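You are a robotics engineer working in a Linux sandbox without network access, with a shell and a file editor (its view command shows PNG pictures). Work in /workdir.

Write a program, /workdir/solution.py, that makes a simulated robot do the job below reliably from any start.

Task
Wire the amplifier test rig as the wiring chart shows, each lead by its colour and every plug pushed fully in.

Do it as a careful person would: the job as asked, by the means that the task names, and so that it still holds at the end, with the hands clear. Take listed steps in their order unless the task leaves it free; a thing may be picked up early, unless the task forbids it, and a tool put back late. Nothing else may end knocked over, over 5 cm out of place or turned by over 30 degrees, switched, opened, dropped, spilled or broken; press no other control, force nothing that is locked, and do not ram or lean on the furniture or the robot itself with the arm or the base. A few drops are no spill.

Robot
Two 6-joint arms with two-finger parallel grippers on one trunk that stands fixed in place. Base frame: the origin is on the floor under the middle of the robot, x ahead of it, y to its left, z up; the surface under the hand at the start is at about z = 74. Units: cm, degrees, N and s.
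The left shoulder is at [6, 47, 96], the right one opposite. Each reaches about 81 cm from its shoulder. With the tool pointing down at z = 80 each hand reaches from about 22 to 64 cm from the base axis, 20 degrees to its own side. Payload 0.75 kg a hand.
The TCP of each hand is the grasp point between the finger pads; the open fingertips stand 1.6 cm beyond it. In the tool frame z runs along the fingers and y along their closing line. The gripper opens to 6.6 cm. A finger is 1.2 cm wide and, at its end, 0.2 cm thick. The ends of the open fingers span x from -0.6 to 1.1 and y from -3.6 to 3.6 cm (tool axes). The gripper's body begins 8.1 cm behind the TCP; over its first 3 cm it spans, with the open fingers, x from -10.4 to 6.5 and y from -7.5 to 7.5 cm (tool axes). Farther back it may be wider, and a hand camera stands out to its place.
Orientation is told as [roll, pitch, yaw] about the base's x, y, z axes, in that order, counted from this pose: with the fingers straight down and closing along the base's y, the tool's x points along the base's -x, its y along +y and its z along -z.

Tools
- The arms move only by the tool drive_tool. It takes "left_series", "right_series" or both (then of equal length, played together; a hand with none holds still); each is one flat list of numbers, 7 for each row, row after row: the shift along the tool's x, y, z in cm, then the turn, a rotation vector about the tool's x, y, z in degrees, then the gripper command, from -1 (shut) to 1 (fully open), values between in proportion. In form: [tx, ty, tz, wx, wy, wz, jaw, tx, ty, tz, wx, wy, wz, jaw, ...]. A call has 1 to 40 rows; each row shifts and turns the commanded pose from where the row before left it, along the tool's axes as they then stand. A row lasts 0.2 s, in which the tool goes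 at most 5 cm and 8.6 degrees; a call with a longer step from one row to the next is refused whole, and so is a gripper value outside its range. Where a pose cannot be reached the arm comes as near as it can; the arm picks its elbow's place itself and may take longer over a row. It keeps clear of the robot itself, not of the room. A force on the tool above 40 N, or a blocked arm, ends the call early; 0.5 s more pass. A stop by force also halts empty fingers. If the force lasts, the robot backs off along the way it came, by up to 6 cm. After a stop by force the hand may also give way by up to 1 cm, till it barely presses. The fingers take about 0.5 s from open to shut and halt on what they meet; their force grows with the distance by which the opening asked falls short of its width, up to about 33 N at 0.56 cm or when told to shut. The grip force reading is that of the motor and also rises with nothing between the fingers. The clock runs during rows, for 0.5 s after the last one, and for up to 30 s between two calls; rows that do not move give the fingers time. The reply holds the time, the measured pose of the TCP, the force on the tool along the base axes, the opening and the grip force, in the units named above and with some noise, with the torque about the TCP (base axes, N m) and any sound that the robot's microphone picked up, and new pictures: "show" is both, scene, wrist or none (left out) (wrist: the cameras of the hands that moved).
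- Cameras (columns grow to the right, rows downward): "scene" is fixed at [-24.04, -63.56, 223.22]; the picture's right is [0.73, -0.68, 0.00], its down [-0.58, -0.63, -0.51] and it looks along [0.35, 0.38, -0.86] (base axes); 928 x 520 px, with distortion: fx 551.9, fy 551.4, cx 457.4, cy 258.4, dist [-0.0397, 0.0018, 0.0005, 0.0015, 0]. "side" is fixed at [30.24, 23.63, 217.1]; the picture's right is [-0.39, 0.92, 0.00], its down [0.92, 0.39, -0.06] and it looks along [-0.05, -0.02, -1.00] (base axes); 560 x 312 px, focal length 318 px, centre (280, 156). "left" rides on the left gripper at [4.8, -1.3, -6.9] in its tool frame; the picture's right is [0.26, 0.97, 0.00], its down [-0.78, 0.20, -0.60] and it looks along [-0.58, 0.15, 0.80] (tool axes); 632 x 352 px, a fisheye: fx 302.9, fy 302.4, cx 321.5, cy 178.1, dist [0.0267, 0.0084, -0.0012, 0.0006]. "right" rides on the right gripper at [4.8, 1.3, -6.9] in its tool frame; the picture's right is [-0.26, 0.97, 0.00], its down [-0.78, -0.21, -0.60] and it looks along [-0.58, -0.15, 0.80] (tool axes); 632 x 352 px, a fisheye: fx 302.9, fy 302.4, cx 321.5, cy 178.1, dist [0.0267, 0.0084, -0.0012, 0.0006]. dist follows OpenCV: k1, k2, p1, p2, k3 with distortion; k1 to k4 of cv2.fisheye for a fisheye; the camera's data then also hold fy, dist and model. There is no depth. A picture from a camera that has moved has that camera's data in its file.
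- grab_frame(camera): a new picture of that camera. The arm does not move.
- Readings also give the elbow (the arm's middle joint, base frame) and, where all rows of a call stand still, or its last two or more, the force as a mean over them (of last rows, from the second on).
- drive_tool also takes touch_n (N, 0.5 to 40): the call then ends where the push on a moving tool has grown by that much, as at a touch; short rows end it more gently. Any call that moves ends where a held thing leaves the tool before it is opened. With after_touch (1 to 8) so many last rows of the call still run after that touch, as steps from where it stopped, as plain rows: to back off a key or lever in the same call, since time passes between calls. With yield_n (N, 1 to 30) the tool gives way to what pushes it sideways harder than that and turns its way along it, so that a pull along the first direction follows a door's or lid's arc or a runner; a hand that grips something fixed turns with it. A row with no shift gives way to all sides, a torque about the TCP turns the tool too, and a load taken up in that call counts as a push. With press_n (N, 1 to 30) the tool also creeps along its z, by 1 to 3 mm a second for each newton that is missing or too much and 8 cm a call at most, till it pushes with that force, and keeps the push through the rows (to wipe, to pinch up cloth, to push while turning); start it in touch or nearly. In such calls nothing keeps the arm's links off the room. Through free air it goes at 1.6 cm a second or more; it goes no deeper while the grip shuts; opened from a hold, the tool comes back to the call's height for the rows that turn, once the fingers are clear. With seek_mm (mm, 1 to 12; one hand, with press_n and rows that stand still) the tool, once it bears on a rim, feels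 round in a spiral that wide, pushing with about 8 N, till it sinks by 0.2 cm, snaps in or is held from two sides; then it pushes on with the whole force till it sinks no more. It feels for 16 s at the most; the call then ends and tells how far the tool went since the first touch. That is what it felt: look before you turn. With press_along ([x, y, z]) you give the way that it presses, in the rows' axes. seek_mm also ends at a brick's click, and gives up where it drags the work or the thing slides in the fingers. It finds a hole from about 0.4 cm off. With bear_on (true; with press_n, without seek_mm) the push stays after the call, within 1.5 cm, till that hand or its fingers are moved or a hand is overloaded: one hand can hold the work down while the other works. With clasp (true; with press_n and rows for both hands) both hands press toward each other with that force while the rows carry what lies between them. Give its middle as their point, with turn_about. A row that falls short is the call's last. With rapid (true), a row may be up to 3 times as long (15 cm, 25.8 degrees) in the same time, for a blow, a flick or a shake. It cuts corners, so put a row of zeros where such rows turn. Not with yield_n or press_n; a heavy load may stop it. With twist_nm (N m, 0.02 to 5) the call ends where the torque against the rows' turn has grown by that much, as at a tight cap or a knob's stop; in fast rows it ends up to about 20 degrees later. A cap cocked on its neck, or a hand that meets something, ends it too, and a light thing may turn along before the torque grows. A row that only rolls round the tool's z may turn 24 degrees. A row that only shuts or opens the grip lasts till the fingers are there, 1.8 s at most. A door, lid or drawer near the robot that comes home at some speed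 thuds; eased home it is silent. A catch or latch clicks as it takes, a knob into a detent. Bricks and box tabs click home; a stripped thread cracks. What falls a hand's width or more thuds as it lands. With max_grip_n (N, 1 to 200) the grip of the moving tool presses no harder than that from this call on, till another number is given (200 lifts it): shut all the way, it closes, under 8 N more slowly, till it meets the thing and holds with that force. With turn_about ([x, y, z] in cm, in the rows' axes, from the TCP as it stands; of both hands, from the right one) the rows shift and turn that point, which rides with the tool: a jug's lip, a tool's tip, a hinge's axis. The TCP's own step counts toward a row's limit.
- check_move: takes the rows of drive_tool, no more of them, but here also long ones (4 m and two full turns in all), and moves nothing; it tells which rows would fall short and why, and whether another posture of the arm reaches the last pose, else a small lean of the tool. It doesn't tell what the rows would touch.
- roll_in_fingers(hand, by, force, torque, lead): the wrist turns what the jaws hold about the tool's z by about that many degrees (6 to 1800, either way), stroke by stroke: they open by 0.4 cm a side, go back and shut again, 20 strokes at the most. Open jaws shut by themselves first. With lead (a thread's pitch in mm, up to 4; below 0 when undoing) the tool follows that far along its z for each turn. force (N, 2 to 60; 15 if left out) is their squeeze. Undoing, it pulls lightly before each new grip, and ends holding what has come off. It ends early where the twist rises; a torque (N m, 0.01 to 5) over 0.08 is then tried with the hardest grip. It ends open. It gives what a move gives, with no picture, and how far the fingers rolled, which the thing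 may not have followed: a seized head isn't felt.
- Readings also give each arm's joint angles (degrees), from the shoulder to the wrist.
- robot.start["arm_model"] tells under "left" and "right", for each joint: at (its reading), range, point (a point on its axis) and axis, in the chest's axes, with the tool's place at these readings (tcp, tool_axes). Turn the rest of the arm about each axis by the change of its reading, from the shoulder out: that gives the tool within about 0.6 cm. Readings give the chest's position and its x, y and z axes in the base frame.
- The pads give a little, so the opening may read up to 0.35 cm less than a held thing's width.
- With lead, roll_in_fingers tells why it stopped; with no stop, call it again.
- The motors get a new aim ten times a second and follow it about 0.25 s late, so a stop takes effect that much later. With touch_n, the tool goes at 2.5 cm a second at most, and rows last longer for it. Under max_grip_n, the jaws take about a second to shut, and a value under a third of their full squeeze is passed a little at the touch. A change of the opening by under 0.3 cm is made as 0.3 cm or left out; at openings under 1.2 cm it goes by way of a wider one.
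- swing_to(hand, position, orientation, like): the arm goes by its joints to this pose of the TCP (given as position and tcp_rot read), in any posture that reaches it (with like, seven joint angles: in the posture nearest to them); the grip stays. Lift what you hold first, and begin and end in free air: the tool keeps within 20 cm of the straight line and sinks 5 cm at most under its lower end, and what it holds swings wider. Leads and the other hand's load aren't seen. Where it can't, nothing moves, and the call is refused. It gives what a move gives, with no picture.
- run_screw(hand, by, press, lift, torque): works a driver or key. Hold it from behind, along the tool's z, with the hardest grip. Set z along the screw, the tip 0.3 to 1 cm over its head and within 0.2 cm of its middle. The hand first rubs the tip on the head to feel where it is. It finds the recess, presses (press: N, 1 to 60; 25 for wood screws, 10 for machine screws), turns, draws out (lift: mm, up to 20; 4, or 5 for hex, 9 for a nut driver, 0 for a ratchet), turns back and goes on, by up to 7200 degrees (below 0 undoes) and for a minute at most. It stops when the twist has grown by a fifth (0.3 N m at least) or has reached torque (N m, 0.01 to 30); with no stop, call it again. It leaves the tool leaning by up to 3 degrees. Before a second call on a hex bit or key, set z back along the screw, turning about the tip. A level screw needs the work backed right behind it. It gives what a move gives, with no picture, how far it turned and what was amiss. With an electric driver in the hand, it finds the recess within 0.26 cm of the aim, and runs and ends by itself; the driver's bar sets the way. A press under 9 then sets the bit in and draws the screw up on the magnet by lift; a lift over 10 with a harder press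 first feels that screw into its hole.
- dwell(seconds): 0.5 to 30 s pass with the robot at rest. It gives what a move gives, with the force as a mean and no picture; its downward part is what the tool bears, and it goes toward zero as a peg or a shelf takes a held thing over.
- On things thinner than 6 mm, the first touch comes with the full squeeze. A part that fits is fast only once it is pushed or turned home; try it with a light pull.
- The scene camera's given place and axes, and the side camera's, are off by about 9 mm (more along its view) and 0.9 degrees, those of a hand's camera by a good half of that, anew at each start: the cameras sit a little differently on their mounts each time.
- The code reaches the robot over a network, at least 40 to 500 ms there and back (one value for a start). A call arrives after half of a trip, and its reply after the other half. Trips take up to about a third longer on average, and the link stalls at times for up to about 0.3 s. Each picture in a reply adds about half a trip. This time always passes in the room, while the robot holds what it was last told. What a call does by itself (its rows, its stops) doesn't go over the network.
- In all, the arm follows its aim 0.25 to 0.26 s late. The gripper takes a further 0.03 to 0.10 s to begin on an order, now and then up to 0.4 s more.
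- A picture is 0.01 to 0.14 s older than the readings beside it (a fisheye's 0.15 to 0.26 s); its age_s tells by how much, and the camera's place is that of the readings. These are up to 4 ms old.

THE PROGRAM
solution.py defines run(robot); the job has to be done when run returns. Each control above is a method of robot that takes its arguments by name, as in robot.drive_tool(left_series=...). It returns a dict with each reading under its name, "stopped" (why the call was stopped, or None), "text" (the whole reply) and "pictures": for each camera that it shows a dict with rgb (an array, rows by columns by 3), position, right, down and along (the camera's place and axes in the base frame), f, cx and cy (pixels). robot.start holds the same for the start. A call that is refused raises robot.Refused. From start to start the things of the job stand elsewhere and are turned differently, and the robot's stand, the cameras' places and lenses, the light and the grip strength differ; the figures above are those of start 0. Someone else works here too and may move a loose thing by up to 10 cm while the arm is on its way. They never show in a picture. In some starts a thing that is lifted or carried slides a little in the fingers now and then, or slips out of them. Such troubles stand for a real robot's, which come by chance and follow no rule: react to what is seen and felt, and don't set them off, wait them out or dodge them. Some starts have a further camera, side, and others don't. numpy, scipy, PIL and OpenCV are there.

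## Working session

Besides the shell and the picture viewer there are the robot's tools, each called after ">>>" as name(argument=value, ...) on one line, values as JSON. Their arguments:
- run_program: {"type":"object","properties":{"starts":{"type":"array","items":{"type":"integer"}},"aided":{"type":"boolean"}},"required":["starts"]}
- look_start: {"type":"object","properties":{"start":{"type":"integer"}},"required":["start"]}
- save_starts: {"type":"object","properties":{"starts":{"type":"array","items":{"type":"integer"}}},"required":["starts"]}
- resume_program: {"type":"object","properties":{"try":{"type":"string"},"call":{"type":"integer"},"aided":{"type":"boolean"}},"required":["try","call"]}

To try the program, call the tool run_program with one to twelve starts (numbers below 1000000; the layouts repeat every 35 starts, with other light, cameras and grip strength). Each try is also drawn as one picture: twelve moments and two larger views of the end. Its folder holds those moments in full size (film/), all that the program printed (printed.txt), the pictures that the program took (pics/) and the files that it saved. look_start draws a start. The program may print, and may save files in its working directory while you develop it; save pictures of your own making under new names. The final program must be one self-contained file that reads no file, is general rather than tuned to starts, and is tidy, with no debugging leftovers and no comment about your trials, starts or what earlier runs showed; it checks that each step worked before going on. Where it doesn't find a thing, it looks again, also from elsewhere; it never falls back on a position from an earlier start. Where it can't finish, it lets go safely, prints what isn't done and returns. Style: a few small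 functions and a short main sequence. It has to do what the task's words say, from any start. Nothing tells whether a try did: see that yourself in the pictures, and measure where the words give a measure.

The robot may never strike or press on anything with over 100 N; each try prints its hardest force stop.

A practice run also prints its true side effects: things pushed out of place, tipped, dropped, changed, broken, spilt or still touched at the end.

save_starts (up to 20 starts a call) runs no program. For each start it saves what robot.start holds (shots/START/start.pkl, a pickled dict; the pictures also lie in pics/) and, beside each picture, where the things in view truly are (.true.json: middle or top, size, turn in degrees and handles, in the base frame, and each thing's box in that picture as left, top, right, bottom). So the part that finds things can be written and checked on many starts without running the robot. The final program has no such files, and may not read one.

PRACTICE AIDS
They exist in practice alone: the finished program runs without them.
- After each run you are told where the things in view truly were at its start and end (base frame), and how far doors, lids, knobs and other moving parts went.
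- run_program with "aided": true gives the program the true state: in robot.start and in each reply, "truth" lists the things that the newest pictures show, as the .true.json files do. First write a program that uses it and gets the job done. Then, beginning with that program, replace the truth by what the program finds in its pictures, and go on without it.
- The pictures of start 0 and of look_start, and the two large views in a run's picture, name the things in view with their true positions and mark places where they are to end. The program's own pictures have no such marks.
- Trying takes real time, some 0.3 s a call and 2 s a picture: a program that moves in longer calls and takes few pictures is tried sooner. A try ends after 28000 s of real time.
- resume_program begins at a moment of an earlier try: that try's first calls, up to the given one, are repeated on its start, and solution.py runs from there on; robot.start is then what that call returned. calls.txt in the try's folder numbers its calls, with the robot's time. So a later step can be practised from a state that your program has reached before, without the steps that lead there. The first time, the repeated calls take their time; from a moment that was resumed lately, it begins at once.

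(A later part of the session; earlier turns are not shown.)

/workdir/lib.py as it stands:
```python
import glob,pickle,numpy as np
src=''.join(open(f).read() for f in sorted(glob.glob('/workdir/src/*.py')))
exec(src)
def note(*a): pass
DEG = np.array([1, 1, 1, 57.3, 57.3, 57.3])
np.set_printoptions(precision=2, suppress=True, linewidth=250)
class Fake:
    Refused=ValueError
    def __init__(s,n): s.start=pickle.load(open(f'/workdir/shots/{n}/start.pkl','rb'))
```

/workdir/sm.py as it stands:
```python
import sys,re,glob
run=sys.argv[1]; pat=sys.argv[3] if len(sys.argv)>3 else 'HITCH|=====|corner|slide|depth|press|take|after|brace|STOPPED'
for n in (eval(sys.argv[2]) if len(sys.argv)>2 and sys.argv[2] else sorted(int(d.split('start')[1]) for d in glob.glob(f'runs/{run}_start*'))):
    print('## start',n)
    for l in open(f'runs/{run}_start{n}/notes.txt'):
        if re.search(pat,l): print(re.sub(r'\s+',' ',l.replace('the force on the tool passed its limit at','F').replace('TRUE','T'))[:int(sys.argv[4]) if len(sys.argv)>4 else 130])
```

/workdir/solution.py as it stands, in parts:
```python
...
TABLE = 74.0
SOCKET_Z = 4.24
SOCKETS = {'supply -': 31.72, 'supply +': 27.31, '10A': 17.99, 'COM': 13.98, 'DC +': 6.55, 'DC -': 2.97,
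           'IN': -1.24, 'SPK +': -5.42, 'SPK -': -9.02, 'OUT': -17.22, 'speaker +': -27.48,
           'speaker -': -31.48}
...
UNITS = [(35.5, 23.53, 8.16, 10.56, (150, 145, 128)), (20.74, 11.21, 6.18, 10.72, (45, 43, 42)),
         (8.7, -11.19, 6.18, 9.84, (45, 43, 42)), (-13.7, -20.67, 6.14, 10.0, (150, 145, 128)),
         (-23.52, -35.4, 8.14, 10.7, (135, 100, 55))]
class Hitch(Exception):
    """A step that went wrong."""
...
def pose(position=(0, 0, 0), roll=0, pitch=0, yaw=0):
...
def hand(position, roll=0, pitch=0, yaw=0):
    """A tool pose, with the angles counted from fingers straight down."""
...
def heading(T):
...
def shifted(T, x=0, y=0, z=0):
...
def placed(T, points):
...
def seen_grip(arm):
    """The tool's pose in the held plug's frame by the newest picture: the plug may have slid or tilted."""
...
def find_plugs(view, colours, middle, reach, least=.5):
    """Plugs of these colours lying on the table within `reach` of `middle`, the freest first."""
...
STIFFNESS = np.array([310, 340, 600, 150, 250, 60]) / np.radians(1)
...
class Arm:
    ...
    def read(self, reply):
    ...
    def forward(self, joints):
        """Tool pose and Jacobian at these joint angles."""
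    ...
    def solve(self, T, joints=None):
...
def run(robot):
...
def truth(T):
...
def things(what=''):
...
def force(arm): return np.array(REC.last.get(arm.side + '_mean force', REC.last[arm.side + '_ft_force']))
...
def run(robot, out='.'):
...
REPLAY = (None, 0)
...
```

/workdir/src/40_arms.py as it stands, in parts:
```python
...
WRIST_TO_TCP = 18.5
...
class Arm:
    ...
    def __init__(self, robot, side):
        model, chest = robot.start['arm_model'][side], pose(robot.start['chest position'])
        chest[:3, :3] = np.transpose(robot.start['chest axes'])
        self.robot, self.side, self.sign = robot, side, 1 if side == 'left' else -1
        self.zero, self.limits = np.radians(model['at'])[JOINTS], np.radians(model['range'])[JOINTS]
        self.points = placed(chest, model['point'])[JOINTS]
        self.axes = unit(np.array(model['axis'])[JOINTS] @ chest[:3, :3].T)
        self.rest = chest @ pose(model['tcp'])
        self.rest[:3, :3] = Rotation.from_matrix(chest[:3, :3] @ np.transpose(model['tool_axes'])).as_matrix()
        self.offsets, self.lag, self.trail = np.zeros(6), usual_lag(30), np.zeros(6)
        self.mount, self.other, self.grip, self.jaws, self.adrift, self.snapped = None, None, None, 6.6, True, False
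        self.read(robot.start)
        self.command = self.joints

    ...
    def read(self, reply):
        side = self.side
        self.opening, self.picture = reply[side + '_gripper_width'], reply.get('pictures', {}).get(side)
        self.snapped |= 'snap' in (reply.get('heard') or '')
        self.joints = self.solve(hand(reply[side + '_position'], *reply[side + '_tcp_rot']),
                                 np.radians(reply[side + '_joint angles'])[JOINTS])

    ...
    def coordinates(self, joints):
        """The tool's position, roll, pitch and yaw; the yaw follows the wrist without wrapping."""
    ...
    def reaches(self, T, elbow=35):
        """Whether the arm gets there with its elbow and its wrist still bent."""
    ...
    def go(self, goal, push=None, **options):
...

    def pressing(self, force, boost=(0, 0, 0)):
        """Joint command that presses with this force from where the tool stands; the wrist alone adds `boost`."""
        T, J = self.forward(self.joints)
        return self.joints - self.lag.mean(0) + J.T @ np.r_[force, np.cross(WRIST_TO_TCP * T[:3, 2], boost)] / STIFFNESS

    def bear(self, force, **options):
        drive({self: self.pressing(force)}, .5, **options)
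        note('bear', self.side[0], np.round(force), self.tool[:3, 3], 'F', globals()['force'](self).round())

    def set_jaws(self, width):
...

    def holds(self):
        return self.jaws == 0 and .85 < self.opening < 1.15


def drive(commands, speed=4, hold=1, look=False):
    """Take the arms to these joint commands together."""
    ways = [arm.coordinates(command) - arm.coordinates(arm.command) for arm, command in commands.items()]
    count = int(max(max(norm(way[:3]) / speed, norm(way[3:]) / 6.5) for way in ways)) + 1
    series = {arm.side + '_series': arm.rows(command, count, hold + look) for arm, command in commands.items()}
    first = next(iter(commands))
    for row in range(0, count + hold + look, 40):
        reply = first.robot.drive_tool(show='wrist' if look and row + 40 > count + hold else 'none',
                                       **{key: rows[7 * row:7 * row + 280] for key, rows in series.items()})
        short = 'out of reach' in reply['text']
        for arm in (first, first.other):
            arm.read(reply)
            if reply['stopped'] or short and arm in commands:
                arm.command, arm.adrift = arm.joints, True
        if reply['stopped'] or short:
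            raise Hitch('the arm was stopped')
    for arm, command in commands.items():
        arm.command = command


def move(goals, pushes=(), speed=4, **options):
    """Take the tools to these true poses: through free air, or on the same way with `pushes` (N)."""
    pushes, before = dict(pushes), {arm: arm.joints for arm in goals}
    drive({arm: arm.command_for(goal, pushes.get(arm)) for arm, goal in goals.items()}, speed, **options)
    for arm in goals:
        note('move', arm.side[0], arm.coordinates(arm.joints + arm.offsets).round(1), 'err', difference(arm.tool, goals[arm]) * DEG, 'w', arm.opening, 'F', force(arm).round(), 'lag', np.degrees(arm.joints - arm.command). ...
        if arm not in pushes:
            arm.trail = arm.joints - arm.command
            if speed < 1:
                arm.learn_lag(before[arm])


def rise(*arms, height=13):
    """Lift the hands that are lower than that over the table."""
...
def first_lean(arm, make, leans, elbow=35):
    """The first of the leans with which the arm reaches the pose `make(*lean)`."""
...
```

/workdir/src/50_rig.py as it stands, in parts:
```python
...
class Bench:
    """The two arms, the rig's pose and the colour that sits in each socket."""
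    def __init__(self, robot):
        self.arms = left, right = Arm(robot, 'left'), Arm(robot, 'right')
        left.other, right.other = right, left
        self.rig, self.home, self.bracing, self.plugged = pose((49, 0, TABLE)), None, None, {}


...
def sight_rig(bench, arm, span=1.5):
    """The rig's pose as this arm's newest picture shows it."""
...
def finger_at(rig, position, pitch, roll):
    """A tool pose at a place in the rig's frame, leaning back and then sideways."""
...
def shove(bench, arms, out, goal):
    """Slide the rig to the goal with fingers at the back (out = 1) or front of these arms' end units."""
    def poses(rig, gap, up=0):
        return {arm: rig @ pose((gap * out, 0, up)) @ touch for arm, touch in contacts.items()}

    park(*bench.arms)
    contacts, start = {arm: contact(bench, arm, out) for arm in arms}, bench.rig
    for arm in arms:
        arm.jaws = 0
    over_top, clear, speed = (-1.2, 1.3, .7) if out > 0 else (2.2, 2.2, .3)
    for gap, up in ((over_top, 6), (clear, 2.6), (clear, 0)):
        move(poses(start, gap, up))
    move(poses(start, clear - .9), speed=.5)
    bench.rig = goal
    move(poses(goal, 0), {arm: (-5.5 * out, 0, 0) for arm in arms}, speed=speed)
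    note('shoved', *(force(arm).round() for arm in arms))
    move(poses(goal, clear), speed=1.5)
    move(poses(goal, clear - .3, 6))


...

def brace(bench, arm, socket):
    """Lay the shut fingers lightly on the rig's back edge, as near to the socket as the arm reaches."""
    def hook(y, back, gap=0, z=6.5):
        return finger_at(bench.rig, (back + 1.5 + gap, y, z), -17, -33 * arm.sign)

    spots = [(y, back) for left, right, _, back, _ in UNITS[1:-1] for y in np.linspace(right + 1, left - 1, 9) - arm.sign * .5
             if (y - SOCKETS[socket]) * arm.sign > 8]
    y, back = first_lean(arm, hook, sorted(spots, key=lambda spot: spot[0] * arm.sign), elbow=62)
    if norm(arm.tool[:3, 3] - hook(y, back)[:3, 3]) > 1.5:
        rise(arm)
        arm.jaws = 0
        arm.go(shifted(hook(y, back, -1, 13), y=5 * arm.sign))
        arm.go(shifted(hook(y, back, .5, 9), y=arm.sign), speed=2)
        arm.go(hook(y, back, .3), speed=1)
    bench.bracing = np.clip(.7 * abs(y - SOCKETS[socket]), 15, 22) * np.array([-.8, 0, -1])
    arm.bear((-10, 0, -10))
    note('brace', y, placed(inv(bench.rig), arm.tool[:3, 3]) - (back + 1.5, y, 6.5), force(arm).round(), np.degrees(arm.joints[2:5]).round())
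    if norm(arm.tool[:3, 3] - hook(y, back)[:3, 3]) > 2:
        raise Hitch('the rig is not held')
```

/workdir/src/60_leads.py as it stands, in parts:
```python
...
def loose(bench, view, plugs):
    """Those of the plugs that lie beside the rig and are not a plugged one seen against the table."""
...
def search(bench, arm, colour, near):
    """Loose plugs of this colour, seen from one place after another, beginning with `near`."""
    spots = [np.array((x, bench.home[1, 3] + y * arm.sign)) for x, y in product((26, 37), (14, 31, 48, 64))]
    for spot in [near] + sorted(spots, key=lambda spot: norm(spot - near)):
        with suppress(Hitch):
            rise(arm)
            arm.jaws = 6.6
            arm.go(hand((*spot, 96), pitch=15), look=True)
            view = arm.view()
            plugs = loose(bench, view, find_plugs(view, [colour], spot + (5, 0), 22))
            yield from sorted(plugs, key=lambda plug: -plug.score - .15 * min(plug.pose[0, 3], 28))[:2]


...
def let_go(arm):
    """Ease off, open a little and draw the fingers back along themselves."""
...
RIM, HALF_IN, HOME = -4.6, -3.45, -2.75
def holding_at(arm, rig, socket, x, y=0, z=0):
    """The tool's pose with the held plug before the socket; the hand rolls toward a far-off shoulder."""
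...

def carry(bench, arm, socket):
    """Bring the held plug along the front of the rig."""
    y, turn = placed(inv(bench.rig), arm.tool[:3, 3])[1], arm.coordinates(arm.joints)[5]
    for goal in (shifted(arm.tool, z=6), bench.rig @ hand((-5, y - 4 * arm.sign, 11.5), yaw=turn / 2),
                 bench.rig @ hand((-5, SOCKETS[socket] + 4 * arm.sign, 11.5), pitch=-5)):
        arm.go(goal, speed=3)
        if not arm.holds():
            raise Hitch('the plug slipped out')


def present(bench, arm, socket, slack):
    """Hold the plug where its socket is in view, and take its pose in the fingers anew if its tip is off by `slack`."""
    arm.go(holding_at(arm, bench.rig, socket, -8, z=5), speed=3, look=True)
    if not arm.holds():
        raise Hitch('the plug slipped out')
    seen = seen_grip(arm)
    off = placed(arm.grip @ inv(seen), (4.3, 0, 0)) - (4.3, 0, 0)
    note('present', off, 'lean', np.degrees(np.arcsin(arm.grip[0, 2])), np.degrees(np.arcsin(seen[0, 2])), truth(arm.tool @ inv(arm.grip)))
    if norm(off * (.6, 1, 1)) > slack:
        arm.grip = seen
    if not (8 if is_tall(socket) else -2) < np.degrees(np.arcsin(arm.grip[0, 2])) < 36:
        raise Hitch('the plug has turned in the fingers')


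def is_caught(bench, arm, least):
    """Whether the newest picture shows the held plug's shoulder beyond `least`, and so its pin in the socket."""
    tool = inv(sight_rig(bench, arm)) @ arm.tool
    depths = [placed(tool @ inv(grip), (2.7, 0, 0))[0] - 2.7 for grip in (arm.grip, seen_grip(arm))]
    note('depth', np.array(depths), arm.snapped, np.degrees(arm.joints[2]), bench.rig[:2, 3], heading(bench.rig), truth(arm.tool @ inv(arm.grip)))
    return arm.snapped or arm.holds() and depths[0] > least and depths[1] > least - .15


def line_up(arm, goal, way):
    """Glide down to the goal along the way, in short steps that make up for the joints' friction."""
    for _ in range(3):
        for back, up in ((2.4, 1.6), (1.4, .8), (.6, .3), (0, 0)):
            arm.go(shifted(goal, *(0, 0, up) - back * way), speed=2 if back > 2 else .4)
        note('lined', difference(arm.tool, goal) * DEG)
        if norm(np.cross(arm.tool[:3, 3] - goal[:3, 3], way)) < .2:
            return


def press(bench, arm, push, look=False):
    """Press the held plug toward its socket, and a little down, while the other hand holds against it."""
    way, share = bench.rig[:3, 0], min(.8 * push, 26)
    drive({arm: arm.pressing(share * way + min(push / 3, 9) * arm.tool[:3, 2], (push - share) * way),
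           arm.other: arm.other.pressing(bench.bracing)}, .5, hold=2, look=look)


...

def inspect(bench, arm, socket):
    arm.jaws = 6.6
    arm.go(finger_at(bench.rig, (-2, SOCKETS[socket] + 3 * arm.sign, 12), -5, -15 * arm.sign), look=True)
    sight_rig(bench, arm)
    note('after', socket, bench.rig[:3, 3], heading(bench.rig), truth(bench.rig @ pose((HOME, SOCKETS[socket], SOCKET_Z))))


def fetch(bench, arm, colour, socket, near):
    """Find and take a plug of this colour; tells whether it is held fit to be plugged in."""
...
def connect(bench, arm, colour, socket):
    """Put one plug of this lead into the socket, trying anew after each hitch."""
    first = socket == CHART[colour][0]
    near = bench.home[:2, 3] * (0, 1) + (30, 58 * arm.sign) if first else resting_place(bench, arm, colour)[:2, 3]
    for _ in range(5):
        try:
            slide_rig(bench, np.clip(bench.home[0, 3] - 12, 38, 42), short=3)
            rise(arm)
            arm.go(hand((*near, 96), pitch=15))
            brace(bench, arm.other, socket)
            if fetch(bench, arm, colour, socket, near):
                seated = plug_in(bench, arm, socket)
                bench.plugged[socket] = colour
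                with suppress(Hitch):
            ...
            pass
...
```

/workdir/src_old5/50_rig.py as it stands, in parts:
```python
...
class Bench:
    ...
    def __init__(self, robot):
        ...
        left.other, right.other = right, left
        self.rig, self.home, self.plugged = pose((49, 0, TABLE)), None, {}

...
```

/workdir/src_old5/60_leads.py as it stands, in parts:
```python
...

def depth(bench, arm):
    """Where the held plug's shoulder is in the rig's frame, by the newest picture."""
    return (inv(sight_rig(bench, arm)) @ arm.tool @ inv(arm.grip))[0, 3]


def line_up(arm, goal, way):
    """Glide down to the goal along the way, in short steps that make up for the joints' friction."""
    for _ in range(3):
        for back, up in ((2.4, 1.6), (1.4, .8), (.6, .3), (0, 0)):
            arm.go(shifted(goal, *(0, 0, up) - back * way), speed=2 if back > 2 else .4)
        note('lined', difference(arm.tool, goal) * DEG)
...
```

View /workdir/v/a.png

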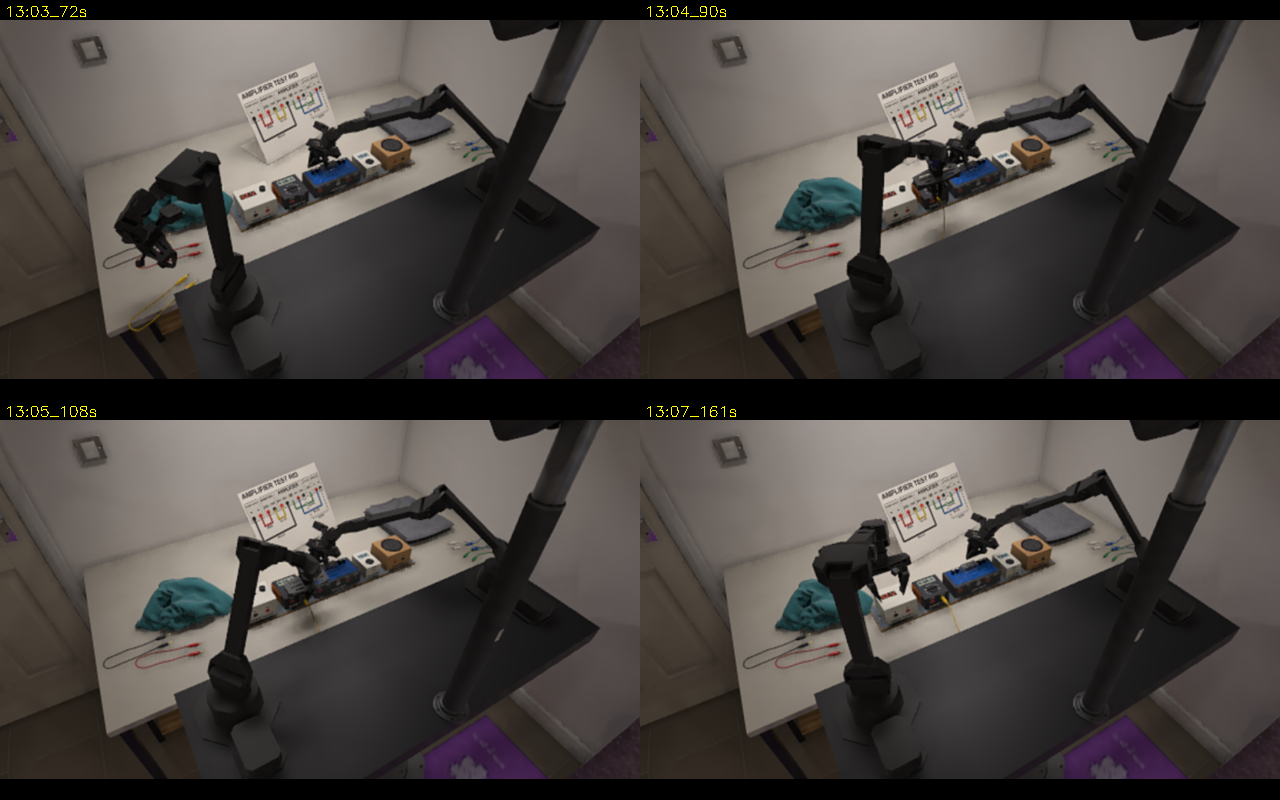

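```bash
cd /workdir && python sm.py 040 "[33,4]" 'HITCH|=====|depth|after|behind|press|brace|STOPPED' 112 | sed 's/the arm was stopped//; s/(the readings.*//' ; python sm.py 040 "[7,0,1,2,6,8,34]" 'HITCH|after|behind|STOPPED|press.*True|shoved' 100 | sed 's/the arm was stopped//; s/(the readings.*//'
```

```text
## start 33
23 t64 brace -14.20 [-0.01 -0.03 0.05] [12. 4. 15.] [71. 24. 28.] 
24 t65 ===== red supply + [33.89 80.95 74.55] -88.80 T d[-0.23 -1.22 0.05] yaw1 tilt90 
43 t102 depth [-3.32 -3.18] False 143.52 [39.72 11.87] 0.46 T d[-0.32 0.14 0.12] yaw1 tilt89 
44 t104 press 24 False [0.21 0.04 0.01] F [-16. -1. -2.] [13. -3. 25.] [ 11.22 -14.26 6.55] 
45 t106 press 30 True [0.37 0.02 0.02] F [-23. -4. -4.] [14. -2. 25.] [ 11.23 -14.26 6.56] 
49 t113 after supply + [39.71 11.82 74. ] 0.10 T d[-0.67 0.17 0.06] yaw1 tilt90 
51 t118 brace -14.20 [-0.22 0.05 0.06] [ 4. -4. 11.] [71. 24. 29.] 
52 t119 ===== red 10A [31.99 61.78 74.55] 59.29 T d[-0.32 0.95 0.05] yaw1 tilt90 
71 t152 STOPPED stopped in row 12 (right hand): F 40 N 
71 t152 HITCH  @ connect>plug_in>set_in>press>drive 
73 t156 HITCH the rig is not in sight @ connect>plug_in>set_in>sight_rig 
75 t160 HITCH the rig is not in sight @ connect>plug_in>set_in>sight_rig 
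77 t165 HITCH the rig is not in sight @ connect>plug_in>set_in>sight_rig 
79 t170 HITCH the rig is not in sight @ connect>plug_in>set_in>sight_rig 
80 t172 STOPPED stopped in row 4 (left hand): the held thing left the tool; the commanded pose is now the measur
80 t172 HITCH  @ plug_in>set_in>go>move>drive 
87 t183 HITCH the rig is not in sight @ connect>locate_rig>sight_rig 
102 t214 brace -14.20 [-0.04 -0.19 0. ] [14. 5. 14.] [71. 22. 28.] 
111 t237 HITCH no loose red plug was found @ connect>fetch 
118 t250 brace -14.20 [-0.06 -0.1 0.09] [15. 7. 15.] [71. 23. 28.] 
127 t272 HITCH no loose red plug was found @ connect>fetch 
## start 4
23 t64 brace -5.22 [ 0.34 -0.22 -0.62] [16. 6. 12.] [61. 18. 31.] 
24 t65 ===== red supply + [33.43 61.6 74.55] -121.54 T d[ 0.58 -1.31 0.05] yaw1 tilt90 
43 t102 STOPPED stopped in row 11 (right hand): F 40 N 
43 t102 HITCH  @ connect>plug_in>set_in>press>drive 
56 t125 depth [-3.38 -3.38] False 144.34 [39.84 6.8 ] -0.09 T d[-0.75 0.11 0.19] yaw1 tilt91 
57 t127 press 24 False [0.12 0. 0.04] F [-18. -1. -4.] [26. 9. 19.] [11.58 -5.58 5.93] 
58 t128 STOPPED stopped in row 3 (right hand): F 40 N 
58 t128 HITCH  @ connect>plug_in>press_home>press>drive 
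59 t130 depth [-3.21 -3.19] False 144.17 [39.89 6.82] -0.03 T d[-0.75 0.14 0.09] yaw1 tilt90 
67 t142 brace -7.45 [ 0.18 -0.04 -0.58] [ 7. -1. 9.] [67. 22. 29.] 
70 t148 behind 0.13 [-5.82 -0.13 0.06] [39.9 6.82] 0.02 
71 t150 press 24 False [0.21 0.01 0.04] F [-15. 2. 0.] [19. 2. 25.] [11.59 -7.6 5.83] 
72 t152 press 30 False [ 0.28 -0.08 0.02] F [-27. -0. -0.] [23. 4. 24.] [11.61 -7.61 5.83] 
73 t153 press 35 False [ 0.46 -0.09 0.09] F [-31. 4. 0.] [25. 7. 24.] [11.66 -7.63 5.87] 
74 t154 press 40 False [1.04 0.04 0.21] F [-25. 0. -7.] [20. 2. 24.] [11.83 -7.78 5.88] 
75 t156 press 45 False [1.83 0.21 0.41] F [-29. 0. -5.] [22. 4. 24.] [11.96 -7.89 5.85] 
75 t156 HITCH the plug fell out @ connect>plug_in 
77 t159 STOPPED stopped in row 3 (left hand): F 40 N 
77 t159 HITCH  @ connect>put_down>rise>move>drive 
89 t178 brace -5.22 [ 0.24 -0.19 -0.56] [19. 10. 12.] [66. 19. 29.] 
90 t180 ===== red supply + [39.64 54.44 74.55] 10.05 T d[-1.08 0.55 0.05] yaw1 tilt90 
109 t210 STOPPED stopped in row 12 (right hand): F 40 N 
109 t210 HITCH  @ connect>plug_in>set_in>press>drive 
113 t217 after supply + [39.62 6.48 74. ] -2.08 T d[-0.52 -0.03 0.06] yaw0 tilt90 
116 t222 brace -5.22 [ 0.19 -0.49 -0.52] [16. 4. 5.] [66. 19. 29.] 
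122 t235 ===== red 10A [36.3 32.14 74.55] -34.56 T d[-1.33 -0.25 0.55] yaw-2 tilt68 
130 t248 HITCH the plug was missed @ connect>fetch>take 
133 t256 ===== red 10A [36.26 33.07 74.55] -43.62 T d[-0.56 -0.61 0.55] yaw2 tilt67 
135 t260 HITCH the red plug is not where it was seen @ connect>fetch>look_closely 
137 t265 ===== red 10A [36.75 33.19 74.55] -48.77 T d[-0.74 -0.95 0.55] yaw7 tilt67 
139 t269 HITCH the red plug is not where it was seen @ connect>fetch>look_closely 
139 t269 HITCH no loose red plug was found @ connect>fetch 
## start 7
15 t48 shoved [20. -4. -3.] [21. -2. -2.] 
45 t99 STOPPED stopped in row 4 (left hand): F 40 N 
45 t99 HITCH  @ connect>plug_in>press_home>press>drive 
52 t110 behind 0.19 [-5.71 -0. 0.01] [37.69 -7.94] 0.20 
54 t114 press 24 True [ 0.18 -0. 0.06] F [-21. -2. -4.] [21. -6. 18.] [11.17 5.11 6.2 ] 
58 t121 after speaker + [37.39 -7.97 74. ] 0.77 T d[0.75 0.25 0.06] yaw0 tilt90 
84 t163 press 35 True [ 0.58 -0.04 -0.03] F [-28. -8. 3.] [15. -6. 7.] [11.49 5.02 6.2 ] 
88 t169 after SPK + [36.99 -7.94 74. ] 1.17 T d[0.8 0.26 0.06] yaw-0 tilt91 
96 t189 shoved [-14. 7. 4.] [-25. -0. 10.] 
## start 0
15 t50 shoved [20. 3. -5.] [22. 0. -2.] 
45 t106 press 30 True [0.76 0.02 0.24] F [-23. 5. 0.] [11. -5. 26.] [11.77 -5.35 6.01] 
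49 t113 after supply + [39.38 7.08 74. ] -0.28 T d[0.19 0.21 0.06] yaw0 tilt90 
73 t155 press 30 True [0.61 0.05 0.03] F [-21. 3. -1.] [13. 1. 19.] [11.81 -5.32 5.98] 
77 t162 after 10A [39.31 7.14 74. ] -0.42 T d[0.16 0.16 0.06] yaw179 tilt91 
## start 1
15 t47 shoved [18. -2. -3.] [18. 1. -3.] 
45 t101 press 30 True [0.53 0.08 0.02] F [-21. 1. 1.] [10. -2. 18.] [12.11 3.51 6.97] 
49 t107 after COM [38.82 -2.53 74. ] 0.49 T d[ 0.49 -0.25 0.06] yaw-0 tilt90 
79 t155 press 30 True [0.5 0.08 0.01] F [-25. 5. 3.] [15. 3. 16.] [11.91 -2.96 6. ] 
83 t162 after DC + [38.73 -2.64 74. ] 0.32 T d[ 0.51 -0.1 0.06] yaw-0 tilt91 
## start 2
15 t49 shoved [20. 2. -4.] [23. 1. -5.] 
43 t100 STOPPED stopped in row 8 (left hand): F 40 N 
43 t100 HITCH  @ connect>plug_in>set_in>press>drive 
73 t152 behind 0.61 [-5.37 0.09 0.03] [38.8 3. ] -0.35 
77 t159 press 35 True [ 0.28 -0.05 0.04] F [-24. -3. -1.] [21. -8. 17.] [10.55 -3.93 7.2 ] 
81 t166 after speaker - [38.7 3.09 74. ] -0.28 T d[ -9.33 -23.86 -3.64] yaw96 tilt90 
111 t216 press 30 True [ 0.54 -0.06 -0. ] F [-17. 5. 4.] [15. -4. 16.] [12.04 0.29 5.92] 
115 t224 after SPK - [38.03 3.28 74. ] -0.20 T d[ 0.5 -0.27 0.06] yaw0 tilt90 
123 t247 shoved [-17. 2. 3.] [-19. -5. 5.] 
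## start 6
15 t45 shoved [21. 0. -5.] [22. -1. -4.] 
43 t95 STOPPED stopped in row 10 (left hand): F 40 N 
43 t95 HITCH  @ connect>plug_in>set_in>press>drive 
52 t110 STOPPED stopped in row 9 (left hand): F 40 N 
52 t110 HITCH  @ connect>plug_in>set_in>press>drive 
73 t145 behind 0.15 [-5.83 -0.07 -0.12] [37.87 2.58] 0.61 
77 t151 press 40 True [0.52 0.18 0.2 ] F [-31. -9. -2.] [19. -5. 16.] [11.19 -4.01 6.83] 
81 t157 after speaker - [37.97 2.64 74. ] 0.66 T d[-6.85 -9.67 -3.64] yaw-67 tilt90 
115 t211 press 35 True [ 0.62 -0.01 -0.01] F [-25. -5. 2.] [13. -1. 19.] [11.65 0.52 5.97] 
119 t218 after SPK - [37.85 2.64 74. ] 0.91 T d[-0.19 -0. 0.06] yaw0 tilt91 
126 t238 shoved [-17. 2. 3.] [-20. -4. 3.] 
## start 8
15 t49 shoved [19. 0. -5.] [23. 0. -2.] 
44 t106 STOPPED stopped in row 4 (left hand): F 40 N 
44 t106 HITCH  @ connect>plug_in>press_home>press>drive 
51 t119 behind 0.00 [-5.32 0.09 0.35] [37.84 2.67] -0.03 
53 t123 HITCH the plug fell out @ connect>plug_in 
82 t171 STOPPED stopped in row 4 (right hand): F 40 N 
82 t171 HITCH  @ set_in>line_up>go>move>drive 
84 t174 HITCH the plug has turned in the fingers @ connect>plug_in>set_in>present 
117 t231 STOPPED stopped in row 3 (right hand): F 40 N 
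117 t231 HITCH  @ set_in>line_up>go>move>drive 
119 t234 HITCH the plug has turned in the fingers @ connect>plug_in>set_in>present 
152 t292 STOPPED stopped in row 3 (right hand): F 40 N 
152 t292 HITCH  @ set_in>line_up>go>move>drive 
156 t299 after speaker - [37.65 2.7 74. ] 0.23 T d[-1.08 -0.11 0.06] yaw-1 tilt91 
## start 34
16 t47 shoved [16. 0. -4.] [23. -0. -1.] 
48 t105 press 35 True [ 0.54 -0.01 0.04] F [-24. -3. -2.] [24. -9. 23.] [11.96 -3.8 7.08] 
52 t112 after speaker - [37.91 2.23 74. ] 0.35 T d[0.19 0.06 0.06] yaw1 tilt90 
82 t162 press 40 True [ 0.81 -0.02 -0. ] F [-23. -0. 1.] [13. -2. 16.] [11.98 0.32 5.9 ] 
86 t170 after SPK - [37.34 2.27 74. ] 1.09 T d[0.19 0.06 0.06] yaw1 tilt91 
93 t186 shoved [-15. 3. 1.] [-20. -5. 5.] 
```

```bash
cd /workdir && cat lg.py | head; cat > k2.py <<'E'
import sys,os,pickle
os.makedirs('/tmp/rp',exist_ok=True)
d=sys.argv[1]; exec(open(f'/workdir/runs/{d}/solution.py').read()); REPLAY=('/workdir/runs/'+d,int(sys.argv[2]))
_d=drive
def drive(commands,*a,**k):
    f=sys._getframe(1); nm=f.f_code.co_name+'<'+f.f_back.f_code.co_name
    if not(nm.startswith('press<') or nm=='bear<brace'): return _d(commands,*a,**k)
    arm=list(commands)[-1]; q0=arm.joints; c0=arm.command; c=commands[arm]
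    try: _d(commands,*a,**k)
    finally:
        J=arm.forward(arm.joints)[1]; W=np.linalg.solve(J.T,STIFFNESS*(c-arm.joints+arm.lag.mean(0)))
        print(REC.n,nm[:5],arm.side[0],'STOP'*bool(REC.last['stopped']),'dq',np.degrees(arm.joints-q0).round(1),'c-q',np.degrees(c-arm.joints).round(1),'pred',(-W[:3]).round(),(-W[3:]/100).round(1),'read',np.round(REC.last[arm.side+'_ft_force']),np.round(REC.last[arm.side+'_torque'],1))
run(None,'/tmp/rp')
E
python k2.py 040_start4 110 | sed 's/  */ /g'; python k2.py 040_start33 72| sed 's/  */ /g'; python k2.py 040_start6 78| sed 's/  */ /g'
```

```text
import pickle, glob, numpy as np, cv2
def log(run):
    d=glob.glob(f'/workdir/runs/{run:03d}_*')[0] if isinstance(run,int) else run
    out=[]
    with open(d+'/log.pkl','rb') as f:
        while True:
            try: out.append(pickle.load(f))
            except EOFError: break
    return out
23 bear< r dq [ 0. 0. 0.1 0.1 -0.2 -0.1] c-q [1.6 1. 0.8 0.1 1.2 0.1] pred [ 6. -4. 9.] [ 1.4 -1. -0.1] read [16. 6. 12.] [-0.4 0.4 0.2]
43 press r STOP dq [ 0.1 -0.2 -0.2 0. 0.1 -0.2] c-q [2.6 3.8 2. 0.2 1.9 0.2] pred [21. 4. 23.] [-0.7 0.8 0.4] read [-7. -6. 0.] [ 0.2 -0.2 -0.1]
56 press r dq [-0. -0.2 0.7 -0.2 -0.4 -0.3] c-q [2.8 3.8 1.1 0.4 2.4 0.3] pred [-11. -28. 22.] [ 5. -5.7 -1.5] read [19. 2. 17.] [-0.3 0.5 0.2]
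57 press r dq [-0. -0. 0.1 0. -0.1 -0.3] c-q [2.8 3.6 1.8 0.2 2.1 0.3] pred [15. -4. 21.] [ 1.1 -0.6 0.2] read [26. 8. 20.] [-0.6 0.7 0.3]
58 press r STOP dq [ 0.1 -0.1 0. 0.1 -0.1 -0.1] c-q [2.7 3.7 1.8 0.2 2.1 0.1] pred [16. -2. 22.] [ 0.6 -0.4 0.1] read [-8. -8. 0.] [ 0.2 -0.2 -0.1]
67 bear< r dq [-0. 0.1 -0.1 0.2 0.1 -0.4] c-q [ 1.5 0.9 1. -0.1 1. 0.4] pred [15. 2. 9.] [0.5 1.1 1.1] read [ 7. -1. 9.] [-0.1 -0.2 0. ]
71 press r dq [-0.1 -0. 0.3 -0. -0.4 -0.3] c-q [2.7 3.6 1.6 0.1 2.4 0.3] pred [ 4. -13. 20.] [ 2.9 -3.2 -0.8] read [17. 0. 24.] [-0.2 0.1 0.2]
72 press r dq [ 0. 0. -0.1 -0.2 0.1 0.1] c-q [ 2.6 3.6 2. 0.3 1.9 -0.1] pred [21. 4. 23.] [-1.3 0.5 -0.2] read [23. 5. 25.] [-0.5 1. 0.4]
73 press r dq [-0. -0. -0. -0.1 -0. 0. ] c-q [ 2.7 3.6 1.9 0.2 2. -0. ] pred [18. 1. 22.] [-0.4 0. -0.1] read [25. 6. 25.] [-0.6 0.8 0.3]
74 press r dq [-0.2 -0. 0.1 -0.1 -0.1 -0.1] c-q [2.8 3.6 1.8 0.2 2.2 0.1] pred [15. -3. 22.] [ 0.6 -0.8 -0.2] read [19. 1. 25.] [-0.6 0.7 0.3]
75 press r dq [-0.2 0.1 -0.1 0.1 0. -0.1] c-q [2.8 3.5 2. 0. 2. 0.1] pred [21. 1. 21.] [0. 0.6 0.5] read [21. 4. 26.] [-0.6 0.6 0.2]
89 bear< r dq [ 0.1 0.1 0.1 -0.1 -0.3 -0.1] c-q [1.5 1. 0.7 0.3 1.3 0.1] pred [ 6. -3. 9.] [ 0.9 -1.3 -0.4] read [19. 10. 12.] [-0.2 0.3 0.3]
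109 press r STOP dq [ 0.1 -0. -0.1 0.2 0.2 -0.4] c-q [2.6 3.6 1.9 0.1 1.8 0.4] pred [20. 1. 23.] [0.1 1.2 1. ] read [-5. -5. -0.] [ 0.2 -0.2 -0.1]
calls 111 sim 212.1 real 12
23 bear< r dq [ 0.3 0. 0. -0.4 0.5 -1.9] c-q [1.1 1. 0.8 0.5 0.5 1.9] pred [13. 1. 11.] [-0.5 1.2 2. ] read [12. 4. 15.] [-1.6 0.4 0.4]
43 press r dq [ 0. -0. -0. 0.1 0.1 -0.1] c-q [ 2.6 3.5 1.9 -0.1 1.9 0.1] pred [18. 0. 22.] [0.2 0.3 0.4] read [11. -4. 25.] [ 0.2 -0.1 -0. ]
44 press r dq [ 0. 0. -0.1 -0.2 0.1 0.2] c-q [ 2.5 3.5 2. 0.3 1.9 -0.2] pred [20. 4. 23.] [-1.7 0.5 -0.5] read [13. -2. 22.] [ 0.1 -0.1 -0.1]
45 press r dq [-0. 0. -0. -0. 0. 0.] c-q [ 2.6 3.5 1.9 0. 2. -0. ] pred [19. 1. 22.] [-0.2 0.2 0.1] read [14. -2. 25.] [-0. -0. -0.]
51 bear< r dq [ 0. -0. 0. -0.2 0. 0. ] c-q [ 1.4 1.1 0.8 0.3 1. -0. ] pred [ 9. 0. 11.] [-0.7 -0.2 -0.4] read [ 4. -4. 11.] [ 0.2 -0.2 -0.1]
71 press r STOP dq [ 0.1 -0.1 -0.2 0.2 0.1 -0. ] c-q [ 2.4 3.6 2.1 -0.2 1.9 0. ] pred [23. 5. 22.] [-0.4 1.3 0.7] read [-2. -0. 1.] [-0. 0. -0.]
calls 73 sim 154.0 real 11
23 bear< l dq [ 0.1 -0.1 0.1 0. -0.1 -0.2] c-q [1.5 1.1 0.7 0.2 1.1 0.2] pred [ 5. 4. 10.] [-0.9 -0.8 0. ] read [10. 0. 14.] [ 0.4 0.5 -0.2]
43 press l STOP dq [ 0.2 -0.3 0. -0.1 -0.1 -0.5] c-q [2.2 3.2 1.6 0.3 1.8 0.5] pred [11. 3. 20.] [-0.7 -0.7 -0.2] read [-9. 8. 1.] [-0.1 -0.2 0.1]
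52 press l STOP dq [ 0.1 -0. 0.2 0.3 -0.2 -0.7] c-q [ 2.3 3. 1.4 -0.1 1.9 0.7] pred [ 9. 9. 17.] [-3. -1. -1.] read [ 3. -4. 0.] [ 0.2 0.2 -0.1]
61 press l dq [ 0.1 -0.2 0.2 -0.4 0.4 -0.4] c-q [2.4 3.1 1.4 0.6 1.4 0.4] pred [11. 5. 22.] [ 0.7 -0.3 0.1] read [16. -0. 17.] [ 0.5 0.6 -0.4]
62 press l dq [ 0. -0.1 0.1 -0.2 -0.1 -0.1] c-q [2.4 3. 1.5 0.4 1.8 0.1] pred [12. 3. 19.] [-0.3 -0.9 0.4] read [22. -7. 16.] [ 0.7 0.9 -0.4]
63 press l dq [ 0.1 -0. -0. -0.4 0.1 0.1] c-q [ 2.4 3. 1.7 0.6 1.7 -0.1] pred [17. -4. 20.] [ 1.9 -0.1 0.8] read [24. -9. 14.] [ 0.7 0.8 -0.4]
64 press l dq [ 0. -0. 0. -0.3 -0. -0.1] c-q [2.4 3. 1.6 0.6 1.8 0.1] pred [14. -0. 20.] [ 0.7 -0.7 0.7] read [24. -9. 14.] [ 0.7 1. -0.5]
65 press l dq [ 0. -0. 0. -0.4 0.3 0. ] c-q [ 2.4 3. 1.6 0.6 1.5 -0. ] pred [17. -3. 21.] [2. 0.4 0.5] read [21. -7. 15.] [ 0.5 0.7 -0.4]
66 press l dq [ 0. -0. 0.1 -0.2 -0. -0.3] c-q [2.4 3. 1.5 0.5 1.8 0.3] pred [13. 3. 19.] [-0.2 -0.7 0.2] read [21. -7. 14.] [ 0.6 0.8 -0.4]
70 bear< l dq [ 0.2 -0.1 0.1 -0.7 -0. -0.1] c-q [1.4 1.1 0.8 0.9 1.1 0.1] pred [ 6. -0. 11.] [ 1.7 -1.6 1.5] read [ 20. -10. 6.] [ 0.4 0.7 -0.4]
74 press l dq [-0. 0. -0.1 0. 0.2 -1. ] c-q [2.4 2.9 1.7 0.3 1.5 1.1] pred [19. -1. 19.] [-0.2 1.2 -1.6] read [ 24. -10. 15.] [ 0.8 0.9 -0.6]
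75 press l dq [ 0.1 -0. -0. -0.3 0. -0.4] c-q [2.4 2.9 1.6 0.6 1.7 0.4] pred [15. -1. 20.] [ 0.7 -0.3 0.1] read [21. -8. 14.] [ 0.6 0.7 -0.4]
76 press l dq [ 0.1 0. -0.1 -0.3 0. -0.4] c-q [2.4 2.9 1.7 0.6 1.7 0.4] pred [17. -3. 20.] [1. 0. 0.1] read [21. -7. 13.] [ 0.6 0.8 -0.4]
77 press l dq [ 0.1 -0.1 0.1 -0.4 0.1 -0.6] c-q [2.3 3.1 1.5 0.7 1.6 0.6] pred [11. 4. 20.] [ 0.2 -0.9 0.2] read [19. -4. 15.] [ 0.5 0.6 -0.4]
calls 79 sim 152.8 real 12
```

```bash
cd /workdir && cat > k3.py <<'E'
exec(open('lib.py').read()); from lg import log
for n in (4,33,6):
    L=log(f'runs/040_start{n}')
    class R: start=L[0][2]
    b=Bench(R); arm=b.arms[1 if n!=6 else 0]; D=[]; last=None; F=[]
    for name,kw,r in L[24:43]:
        if 'left_position' not in r: continue
        arm.read(r); J=arm.forward(arm.joints)[1]; w=np.r_[r[arm.side+'_ft_force'],np.multiply(r[arm.side+'_torque'],100)]
        D.append(J.T@w); F.append(w)
    print(n,np.degrees(arm.joints).round(),'tau sd',np.std(D,0).round(),'F sd',np.std(F,0).round(1),'mean',np.mean(F,0).round())
    print(np.array(F)[:,0].round())
    # moving readings
    D=[]
    for name,kw,r in L[1:23]:
        if 'left_position' not in r: continue
        arm.read(r); J=arm.forward(arm.joints)[1]; w=np.r_[r[arm.side+'_ft_force'],np.multiply(r[arm.side+'_torque'],100)]; D.append(J.T@w)
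    print('  free sd',np.std(D,0).round())
E
python k3.py
```

```text
4 [44. 54. 62. 19. 31. 39.] tau sd [30. 41. 43.  5. 18.  2.] F sd [1.  0.9 0.5 6.4 5.1 3.3] mean [ 13.   4.  12. -31.  32.  19.]
[15. 14. 14. 14. 14. 13. 15. 14. 14. 14. 14. 12. 12. 12. 12. 12. 12. 12. 13.]
  free sd [ 88. 178. 345.  20. 201.   6.]
33 [42. 48. 72. 24. 28. 25.] tau sd [28. 40. 38.  5. 15.  3.] F sd [0.8 0.8 0.6 8.5 6.9 6.1] mean [  10.    2.   15. -142.   63.   70.]
[12. 12. 11. 11. 10. 11. 10. 11. 11. 10. 10. 11. 10. 10.  9.  9. 10.  9.  9.]
  free sd [106. 206. 418.  26. 249.   6.]
6 [45. 51. 66. 19. 29. 37.] tau sd [24. 32. 22.  4.  9.  3.] F sd [0.6 0.7 0.5 6.  5.4 3.8] mean [ 11.  -1.  14.  51.  63. -32.]
[10. 11. 10. 11. 11. 11. 12. 10. 11. 10. 11. 11. 12. 11. 11. 10. 11. 11. 12.]
  free sd [ 74. 156. 311.  19. 172.   5.]
```

```bash
cd /workdir && cat > ed.py <<'E'
def sub(p,*pairs):
    s=open(p).read()
    for a,b in pairs:
        assert s.count(a)==1,(p,a,s.count(a)); s=s.replace(a,b)
    open(p,'w').write(s)
def between(p,a,b,new):
    s=open(p).read(); i=s.index(a); j=s.index(b,i) if b else len(s); open(p,'w').write(s[:i]+new+s[j:])
E
python - <<'E'
from ed import *
p='src/40_arms.py'
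sub(p,("        self.mount, self.other, self.grip, self.jaws, self.adrift, self.snapped = None, None, None, 6.6, True, False\n",
"        self.mount, self.other, self.grip, self.jaws = None, None, None, 6.6\n        self.adrift, self.braced, self.snapped = True, False, False\n"),
("        self.snapped |= 'snap' in (reply.get('heard') or '')\n","        self.load = norm(reply[side + '_ft_force'])\n        self.snapped |= 'snap' in (reply.get('heard') or '')\n"),
("""    def pressing(self, force, boost=(0, 0, 0)):
        \"\"\"Joint command that presses with this force from where the tool stands; the wrist alone adds `boost`.\"\"\"
        T, J = self.forward(self.joints)
        return self.joints - self.lag.mean(0) + J.T @ np.r_[force, np.cross(WRIST_TO_TCP * T[:3, 2], boost)] / STIFFNESS

    def bear(self, force, **options):
        drive({self: self.pressing(force)}, .5, **options)
""","""    def bear(self, force, boost=(0, 0, 0), **options):
        \"\"\"Press with this force from where the tool stands; the wrist alone adds `boost`.\"\"\"
        T, J = self.forward(self.joints)
        torques = J.T @ np.r_[force, np.cross(WRIST_TO_TCP * T[:3, 2], boost)]
        drive({self: self.joints - self.lag.mean(0) + torques / STIFFNESS}, .5, **options)
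"""),
("    def holds(self):","    def look(self):\n        drive({self: self.command}, hold=0, look=True)\n\n    def holds(self):"))
between(p,'def drive(','def move(','''def drive(commands, speed=4, hold=1, look=False, batch=16):
    """Take the arms to these joint commands together, in calls of `batch` rows."""
    ways = [arm.coordinates(command) - arm.coordinates(arm.command) for arm, command in commands.items()]
    count = int(max(max(norm(way[:3]) / speed, norm(way[3:]) / 6.5) for way in ways)) + 1
    series = {arm.side + '_series': arm.rows(command, count, hold + look) for arm, command in commands.items()}
    first, total = next(iter(commands)), count + hold + look
    for rows in np.array_split(np.arange(7 * total).reshape(-1, 7), -(-total // batch)):
        try:
            reply = first.robot.drive_tool(show='wrist' if look and rows[-1, 0] == 7 * total - 7 else 'none',
                                           **{key: numbers[rows[0, 0]:rows[-1, -1] + 1] for key, numbers in series.items()})
        except first.robot.Refused:
            reply = dict(first.robot.dwell(seconds=.5), stopped='refused')
        short = 'out of reach' in reply['text']
        for arm in (first, first.other):
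            arm.read(reply)
            arm.braced &= arm not in commands and not reply['stopped']
            if reply['stopped'] or short and arm in commands:
                arm.command, arm.adrift = arm.joints, True
        if reply['stopped'] or short:
            raise Hitch('the arm was stopped')
    for arm, command in commands.items():
        arm.command = command


''')
p='src/50_rig.py'
sub(p,("self.rig, self.home, self.bracing, self.plugged = pose((49, 0, TABLE)), None, None, {}","self.rig, self.home, self.plugged = pose((49, 0, TABLE)), None, {}"),
("for arm in arms}, speed=speed)","for arm in arms}, speed=speed, batch=8)"))
between(p,'def brace(',None,'''def hook_over(bench, arm, socket):
    """Lay the shut fingers on the rig's back edge, as near to the socket as the arm reaches."""
    def hook(y, back, gap=0, z=6.5):
        return finger_at(bench.rig, (back + 1.5 + gap, y, z), -17, -33 * arm.sign)

    spots = [(y, back) for left, right, _, back, _ in UNITS[1:-1] for y in np.linspace(right + 1, left - 1, 9) - arm.sign * .5
             if (y - SOCKETS[socket]) * arm.sign > 8]
    y, back = first_lean(arm, hook, sorted(spots, key=lambda spot: spot[0] * arm.sign), elbow=62)
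    if norm(arm.tool[:3, 3] - hook(y, back)[:3, 3]) > 2.5:
        rise(arm)
        arm.jaws = 0
        arm.go(shifted(hook(y, back, -1, 13), y=5 * arm.sign))
        arm.go(shifted(hook(y, back, .5, 9), y=arm.sign), speed=2)
        arm.go(hook(y, back, .3), speed=1)
    return hook(y, back)


def brace(bench, arm, socket):
    """Hold the rig down and toward the robot: the harder the farther from the socket, as the force reading allows."""
    hook = hook_over(bench, arm, socket)
    lever = abs(placed(inv(bench.rig), hook[:3, 3])[1] - SOCKETS[socket])
    way, most = np.array([-.7, 0, -1]), np.clip(.7 * lever, 14, 22)
    if not arm.braced:
        for push in np.arange(10, most + 1, 4):
            try:
                arm.bear(push * way)
            except Hitch:
                arm.bear((push - 5) * way)
                break
            if arm.load > 27:
                break
    arm.braced = True
    note('brace', lever, placed(inv(bench.rig), arm.tool[:3, 3]) - placed(inv(bench.rig), hook[:3, 3]), force(arm).round(), np.degrees(arm.joints[2:5]).round())


''')
p='src/60_leads.py'
sub(p,("""            plugs = loose(bench, view, find_plugs(view, [colour], spot + (5, 0), 22))
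            yield from sorted(plugs, key=lambda plug: -plug.score - .15 * min(plug.pose[0, 3], 28))[:2]
""","""            plugs = loose(bench, view, find_plugs(view, [colour], spot + (5, 0), 22))[:2]
            yield from sorted(plugs, key=lambda plug: .1 * abs(plug.pose[0, 3] - 25) - plug.score
                              if norm(plugs[0].pose[:2, 3] - plugs[-1].pose[:2, 3]) < 8 else 0)
"""),("            if fetch(bench, arm, colour, socket, near):\n                seated = plug_in(bench, arm, socket)","            if fetch(bench, arm, colour, socket, near):\n                carry(bench, arm, socket, colour not in bench.plugged.values())\n                seated = plug_in(bench, arm, socket)"))
between(p,'def carry(','def present(','''def carry(bench, arm, socket, trailing):
    """Bring the held plug along the front of the rig; a loose lead is made to trail along it, clear of the table's edge."""
    y, turn = placed(inv(bench.rig), arm.tool[:3, 3])[1], arm.coordinates(arm.joints)[5]
    yaws = (-75 * arm.sign,) * 2 if trailing else (turn / 2, 0)
    for goal in (shifted(arm.tool, z=6), bench.rig @ hand((-4, y - 4 * arm.sign, 11.5), yaw=yaws[0]),
                 bench.rig @ hand((-4, SOCKETS[socket] + 7 * arm.sign, 11.5), pitch=-5, yaw=yaws[1])):
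        arm.go(goal, speed=3)
        if not arm.holds():
            raise Hitch('the plug slipped out')


''')
between(p,'def is_caught(','def line_up(','''def depth(bench, arm):
    """How far in the held plug's shoulder is at the least, by the hand's place and by a new picture."""
    arm.look()
    tool = inv(sight_rig(bench, arm)) @ arm.tool
    felt, seen = (placed(tool @ inv(grip), (2.7, 0, 0))[0] - 2.7 for grip in (arm.grip, seen_grip(arm)))
    note('depth', felt, seen, arm.snapped, np.degrees(arm.joints[2]), bench.rig[:2, 3], heading(bench.rig), truth(arm.tool @ inv(arm.grip)))
    return min(felt, seen + .15)


''')
between(p,'def press(','def inspect(','''def press(bench, arm, socket, pushes):
    """Press on and a little down, ever harder, until the plug snaps in or the grip or the rig gives way."""
    start, way = arm.tool[:3, 3], bench.rig[:3, 0]
    with suppress(Hitch):
        if not arm.other.braced:
            brace(bench, arm.other, socket)
        for push in pushes:
            if not arm.snapped and (arm.tool[:3, 3] - start) @ way < 1.3:
                share = min(.8 * push, 26)
                arm.bear(share * way + min(push / 3, 9) * arm.tool[:3, 2], (push - share) * way, hold=2)
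                note('press', push, arm.snapped, (arm.tool[:3, 3] - start), 'F', force(arm).round(), force(arm.other).round(), placed(inv(bench.rig), arm.other.tool[:3, 3]))


def set_in(bench, arm, socket):
    """Slide the held plug's pin into the socket's mouth; on the rim, look again and try a little aside."""
    for tried, (y, z) in enumerate(((0, 0), (0, 0), (0, .3), (0, -.3), (.3, 0), (-.3, 0))):
        present(bench, arm, socket, .12 if tried else .25)
        with suppress(Hitch):
            rig = sight_rig(bench, arm)
            line_up(arm, holding_at(arm, rig, socket, RIM - .3, y, z), rig[:3, 0])
            note('before', socket, y, z, placed(inv(rig), (arm.tool @ inv(arm.grip))[:3, 3]) - (0, SOCKETS[socket], SOCKET_Z), truth(arm.tool @ inv(arm.grip)))
            arm.go(holding_at(arm, rig, socket, RIM + .5, y, z), push=rig[:3, 0], speed=.4)
            arm.go(holding_at(arm, rig, socket, HALF_IN, y, z), push=4 * rig[:3, 0], speed=.4)
        for push in (18, 27):
            press(bench, arm, socket, [push])
            reached = HOME if arm.snapped else depth(bench, arm)
            if reached > HALF_IN - .35:
                return
            if reached < RIM + .4:
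                break
        arm.go(holding_at(arm, bench.rig, socket, RIM - 1.5), speed=.7)
    raise Hitch('the plug does not go in')


def grip_behind(bench, arm, socket, shoulder):
    """Move the grip to the tail of a half-set plug, so that the fingers bear on its shoulder."""
    arm.bear((0, 0, 0), look=True)
    rig = sight_rig(bench, arm)
    arm.set_jaws(1.9)
    for back in (2.7, 2.3, 1.95):
        arm.go(holding_at(arm, rig, socket, shoulder - back), speed=.5)
    arm.set_jaws(0)
    note('behind', arm.opening, placed(inv(rig), (arm.tool @ inv(arm.grip))[:3, 3]) - (shoulder, SOCKETS[socket], SOCKET_Z), bench.rig[:2, 3], heading(bench.rig))
    brace(bench, arm.other, socket)


def plug_in(bench, arm, socket):
    """Set the held plug in its socket, press it home and let go; tells whether it snapped in."""
    arm.snapped = False
    set_in(bench, arm, socket)
    press(bench, arm, socket, (24, 30, 35, 40, 45))
    if not arm.snapped:
        with suppress(Hitch):
            arm.bear((0, 0, 0))
        shoulder = min(depth(bench, arm), HALF_IN + .25)
        if shoulder < HALF_IN - .3 and not arm.snapped:
            raise Hitch('the plug is not in its socket')
        for _ in range(4):
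            with suppress(Hitch):
                if not arm.snapped:
                    grip_behind(bench, arm, socket, shoulder)
                    press(bench, arm, socket, (18, 27, 34, 40, 45))
    with suppress(Hitch):
        let_go(arm)
    return arm.snapped


''')
E
cat > exp.py <<'E'
_survey = survey
def survey(bench):
    global CHART
    _survey(bench)
    CHART = {c: CHART[c] for c in ['yellow', 'green']}
_carry = carry
def carry(bench, arm, socket, trailing):
    _carry(bench, arm, socket, trailing)
    if trailing: note('carried', things('plug'))
E
EXP=1 LIMIT="(420, 8)" python build.py; python -c "
exec(open('lib.py').read())
t=41;b=16
print([ (r[0,0],r[-1,-1]+1) for r in np.array_split(np.arange(7*t).reshape(-1,7), -(-t//b))])"; python -m pyflakes solution.py 2>/dev/null | head
```

```text
1223 lines
[(np.int64(0), np.int64(98)), (np.int64(98), np.int64(196)), (np.int64(196), np.int64(287))]
```

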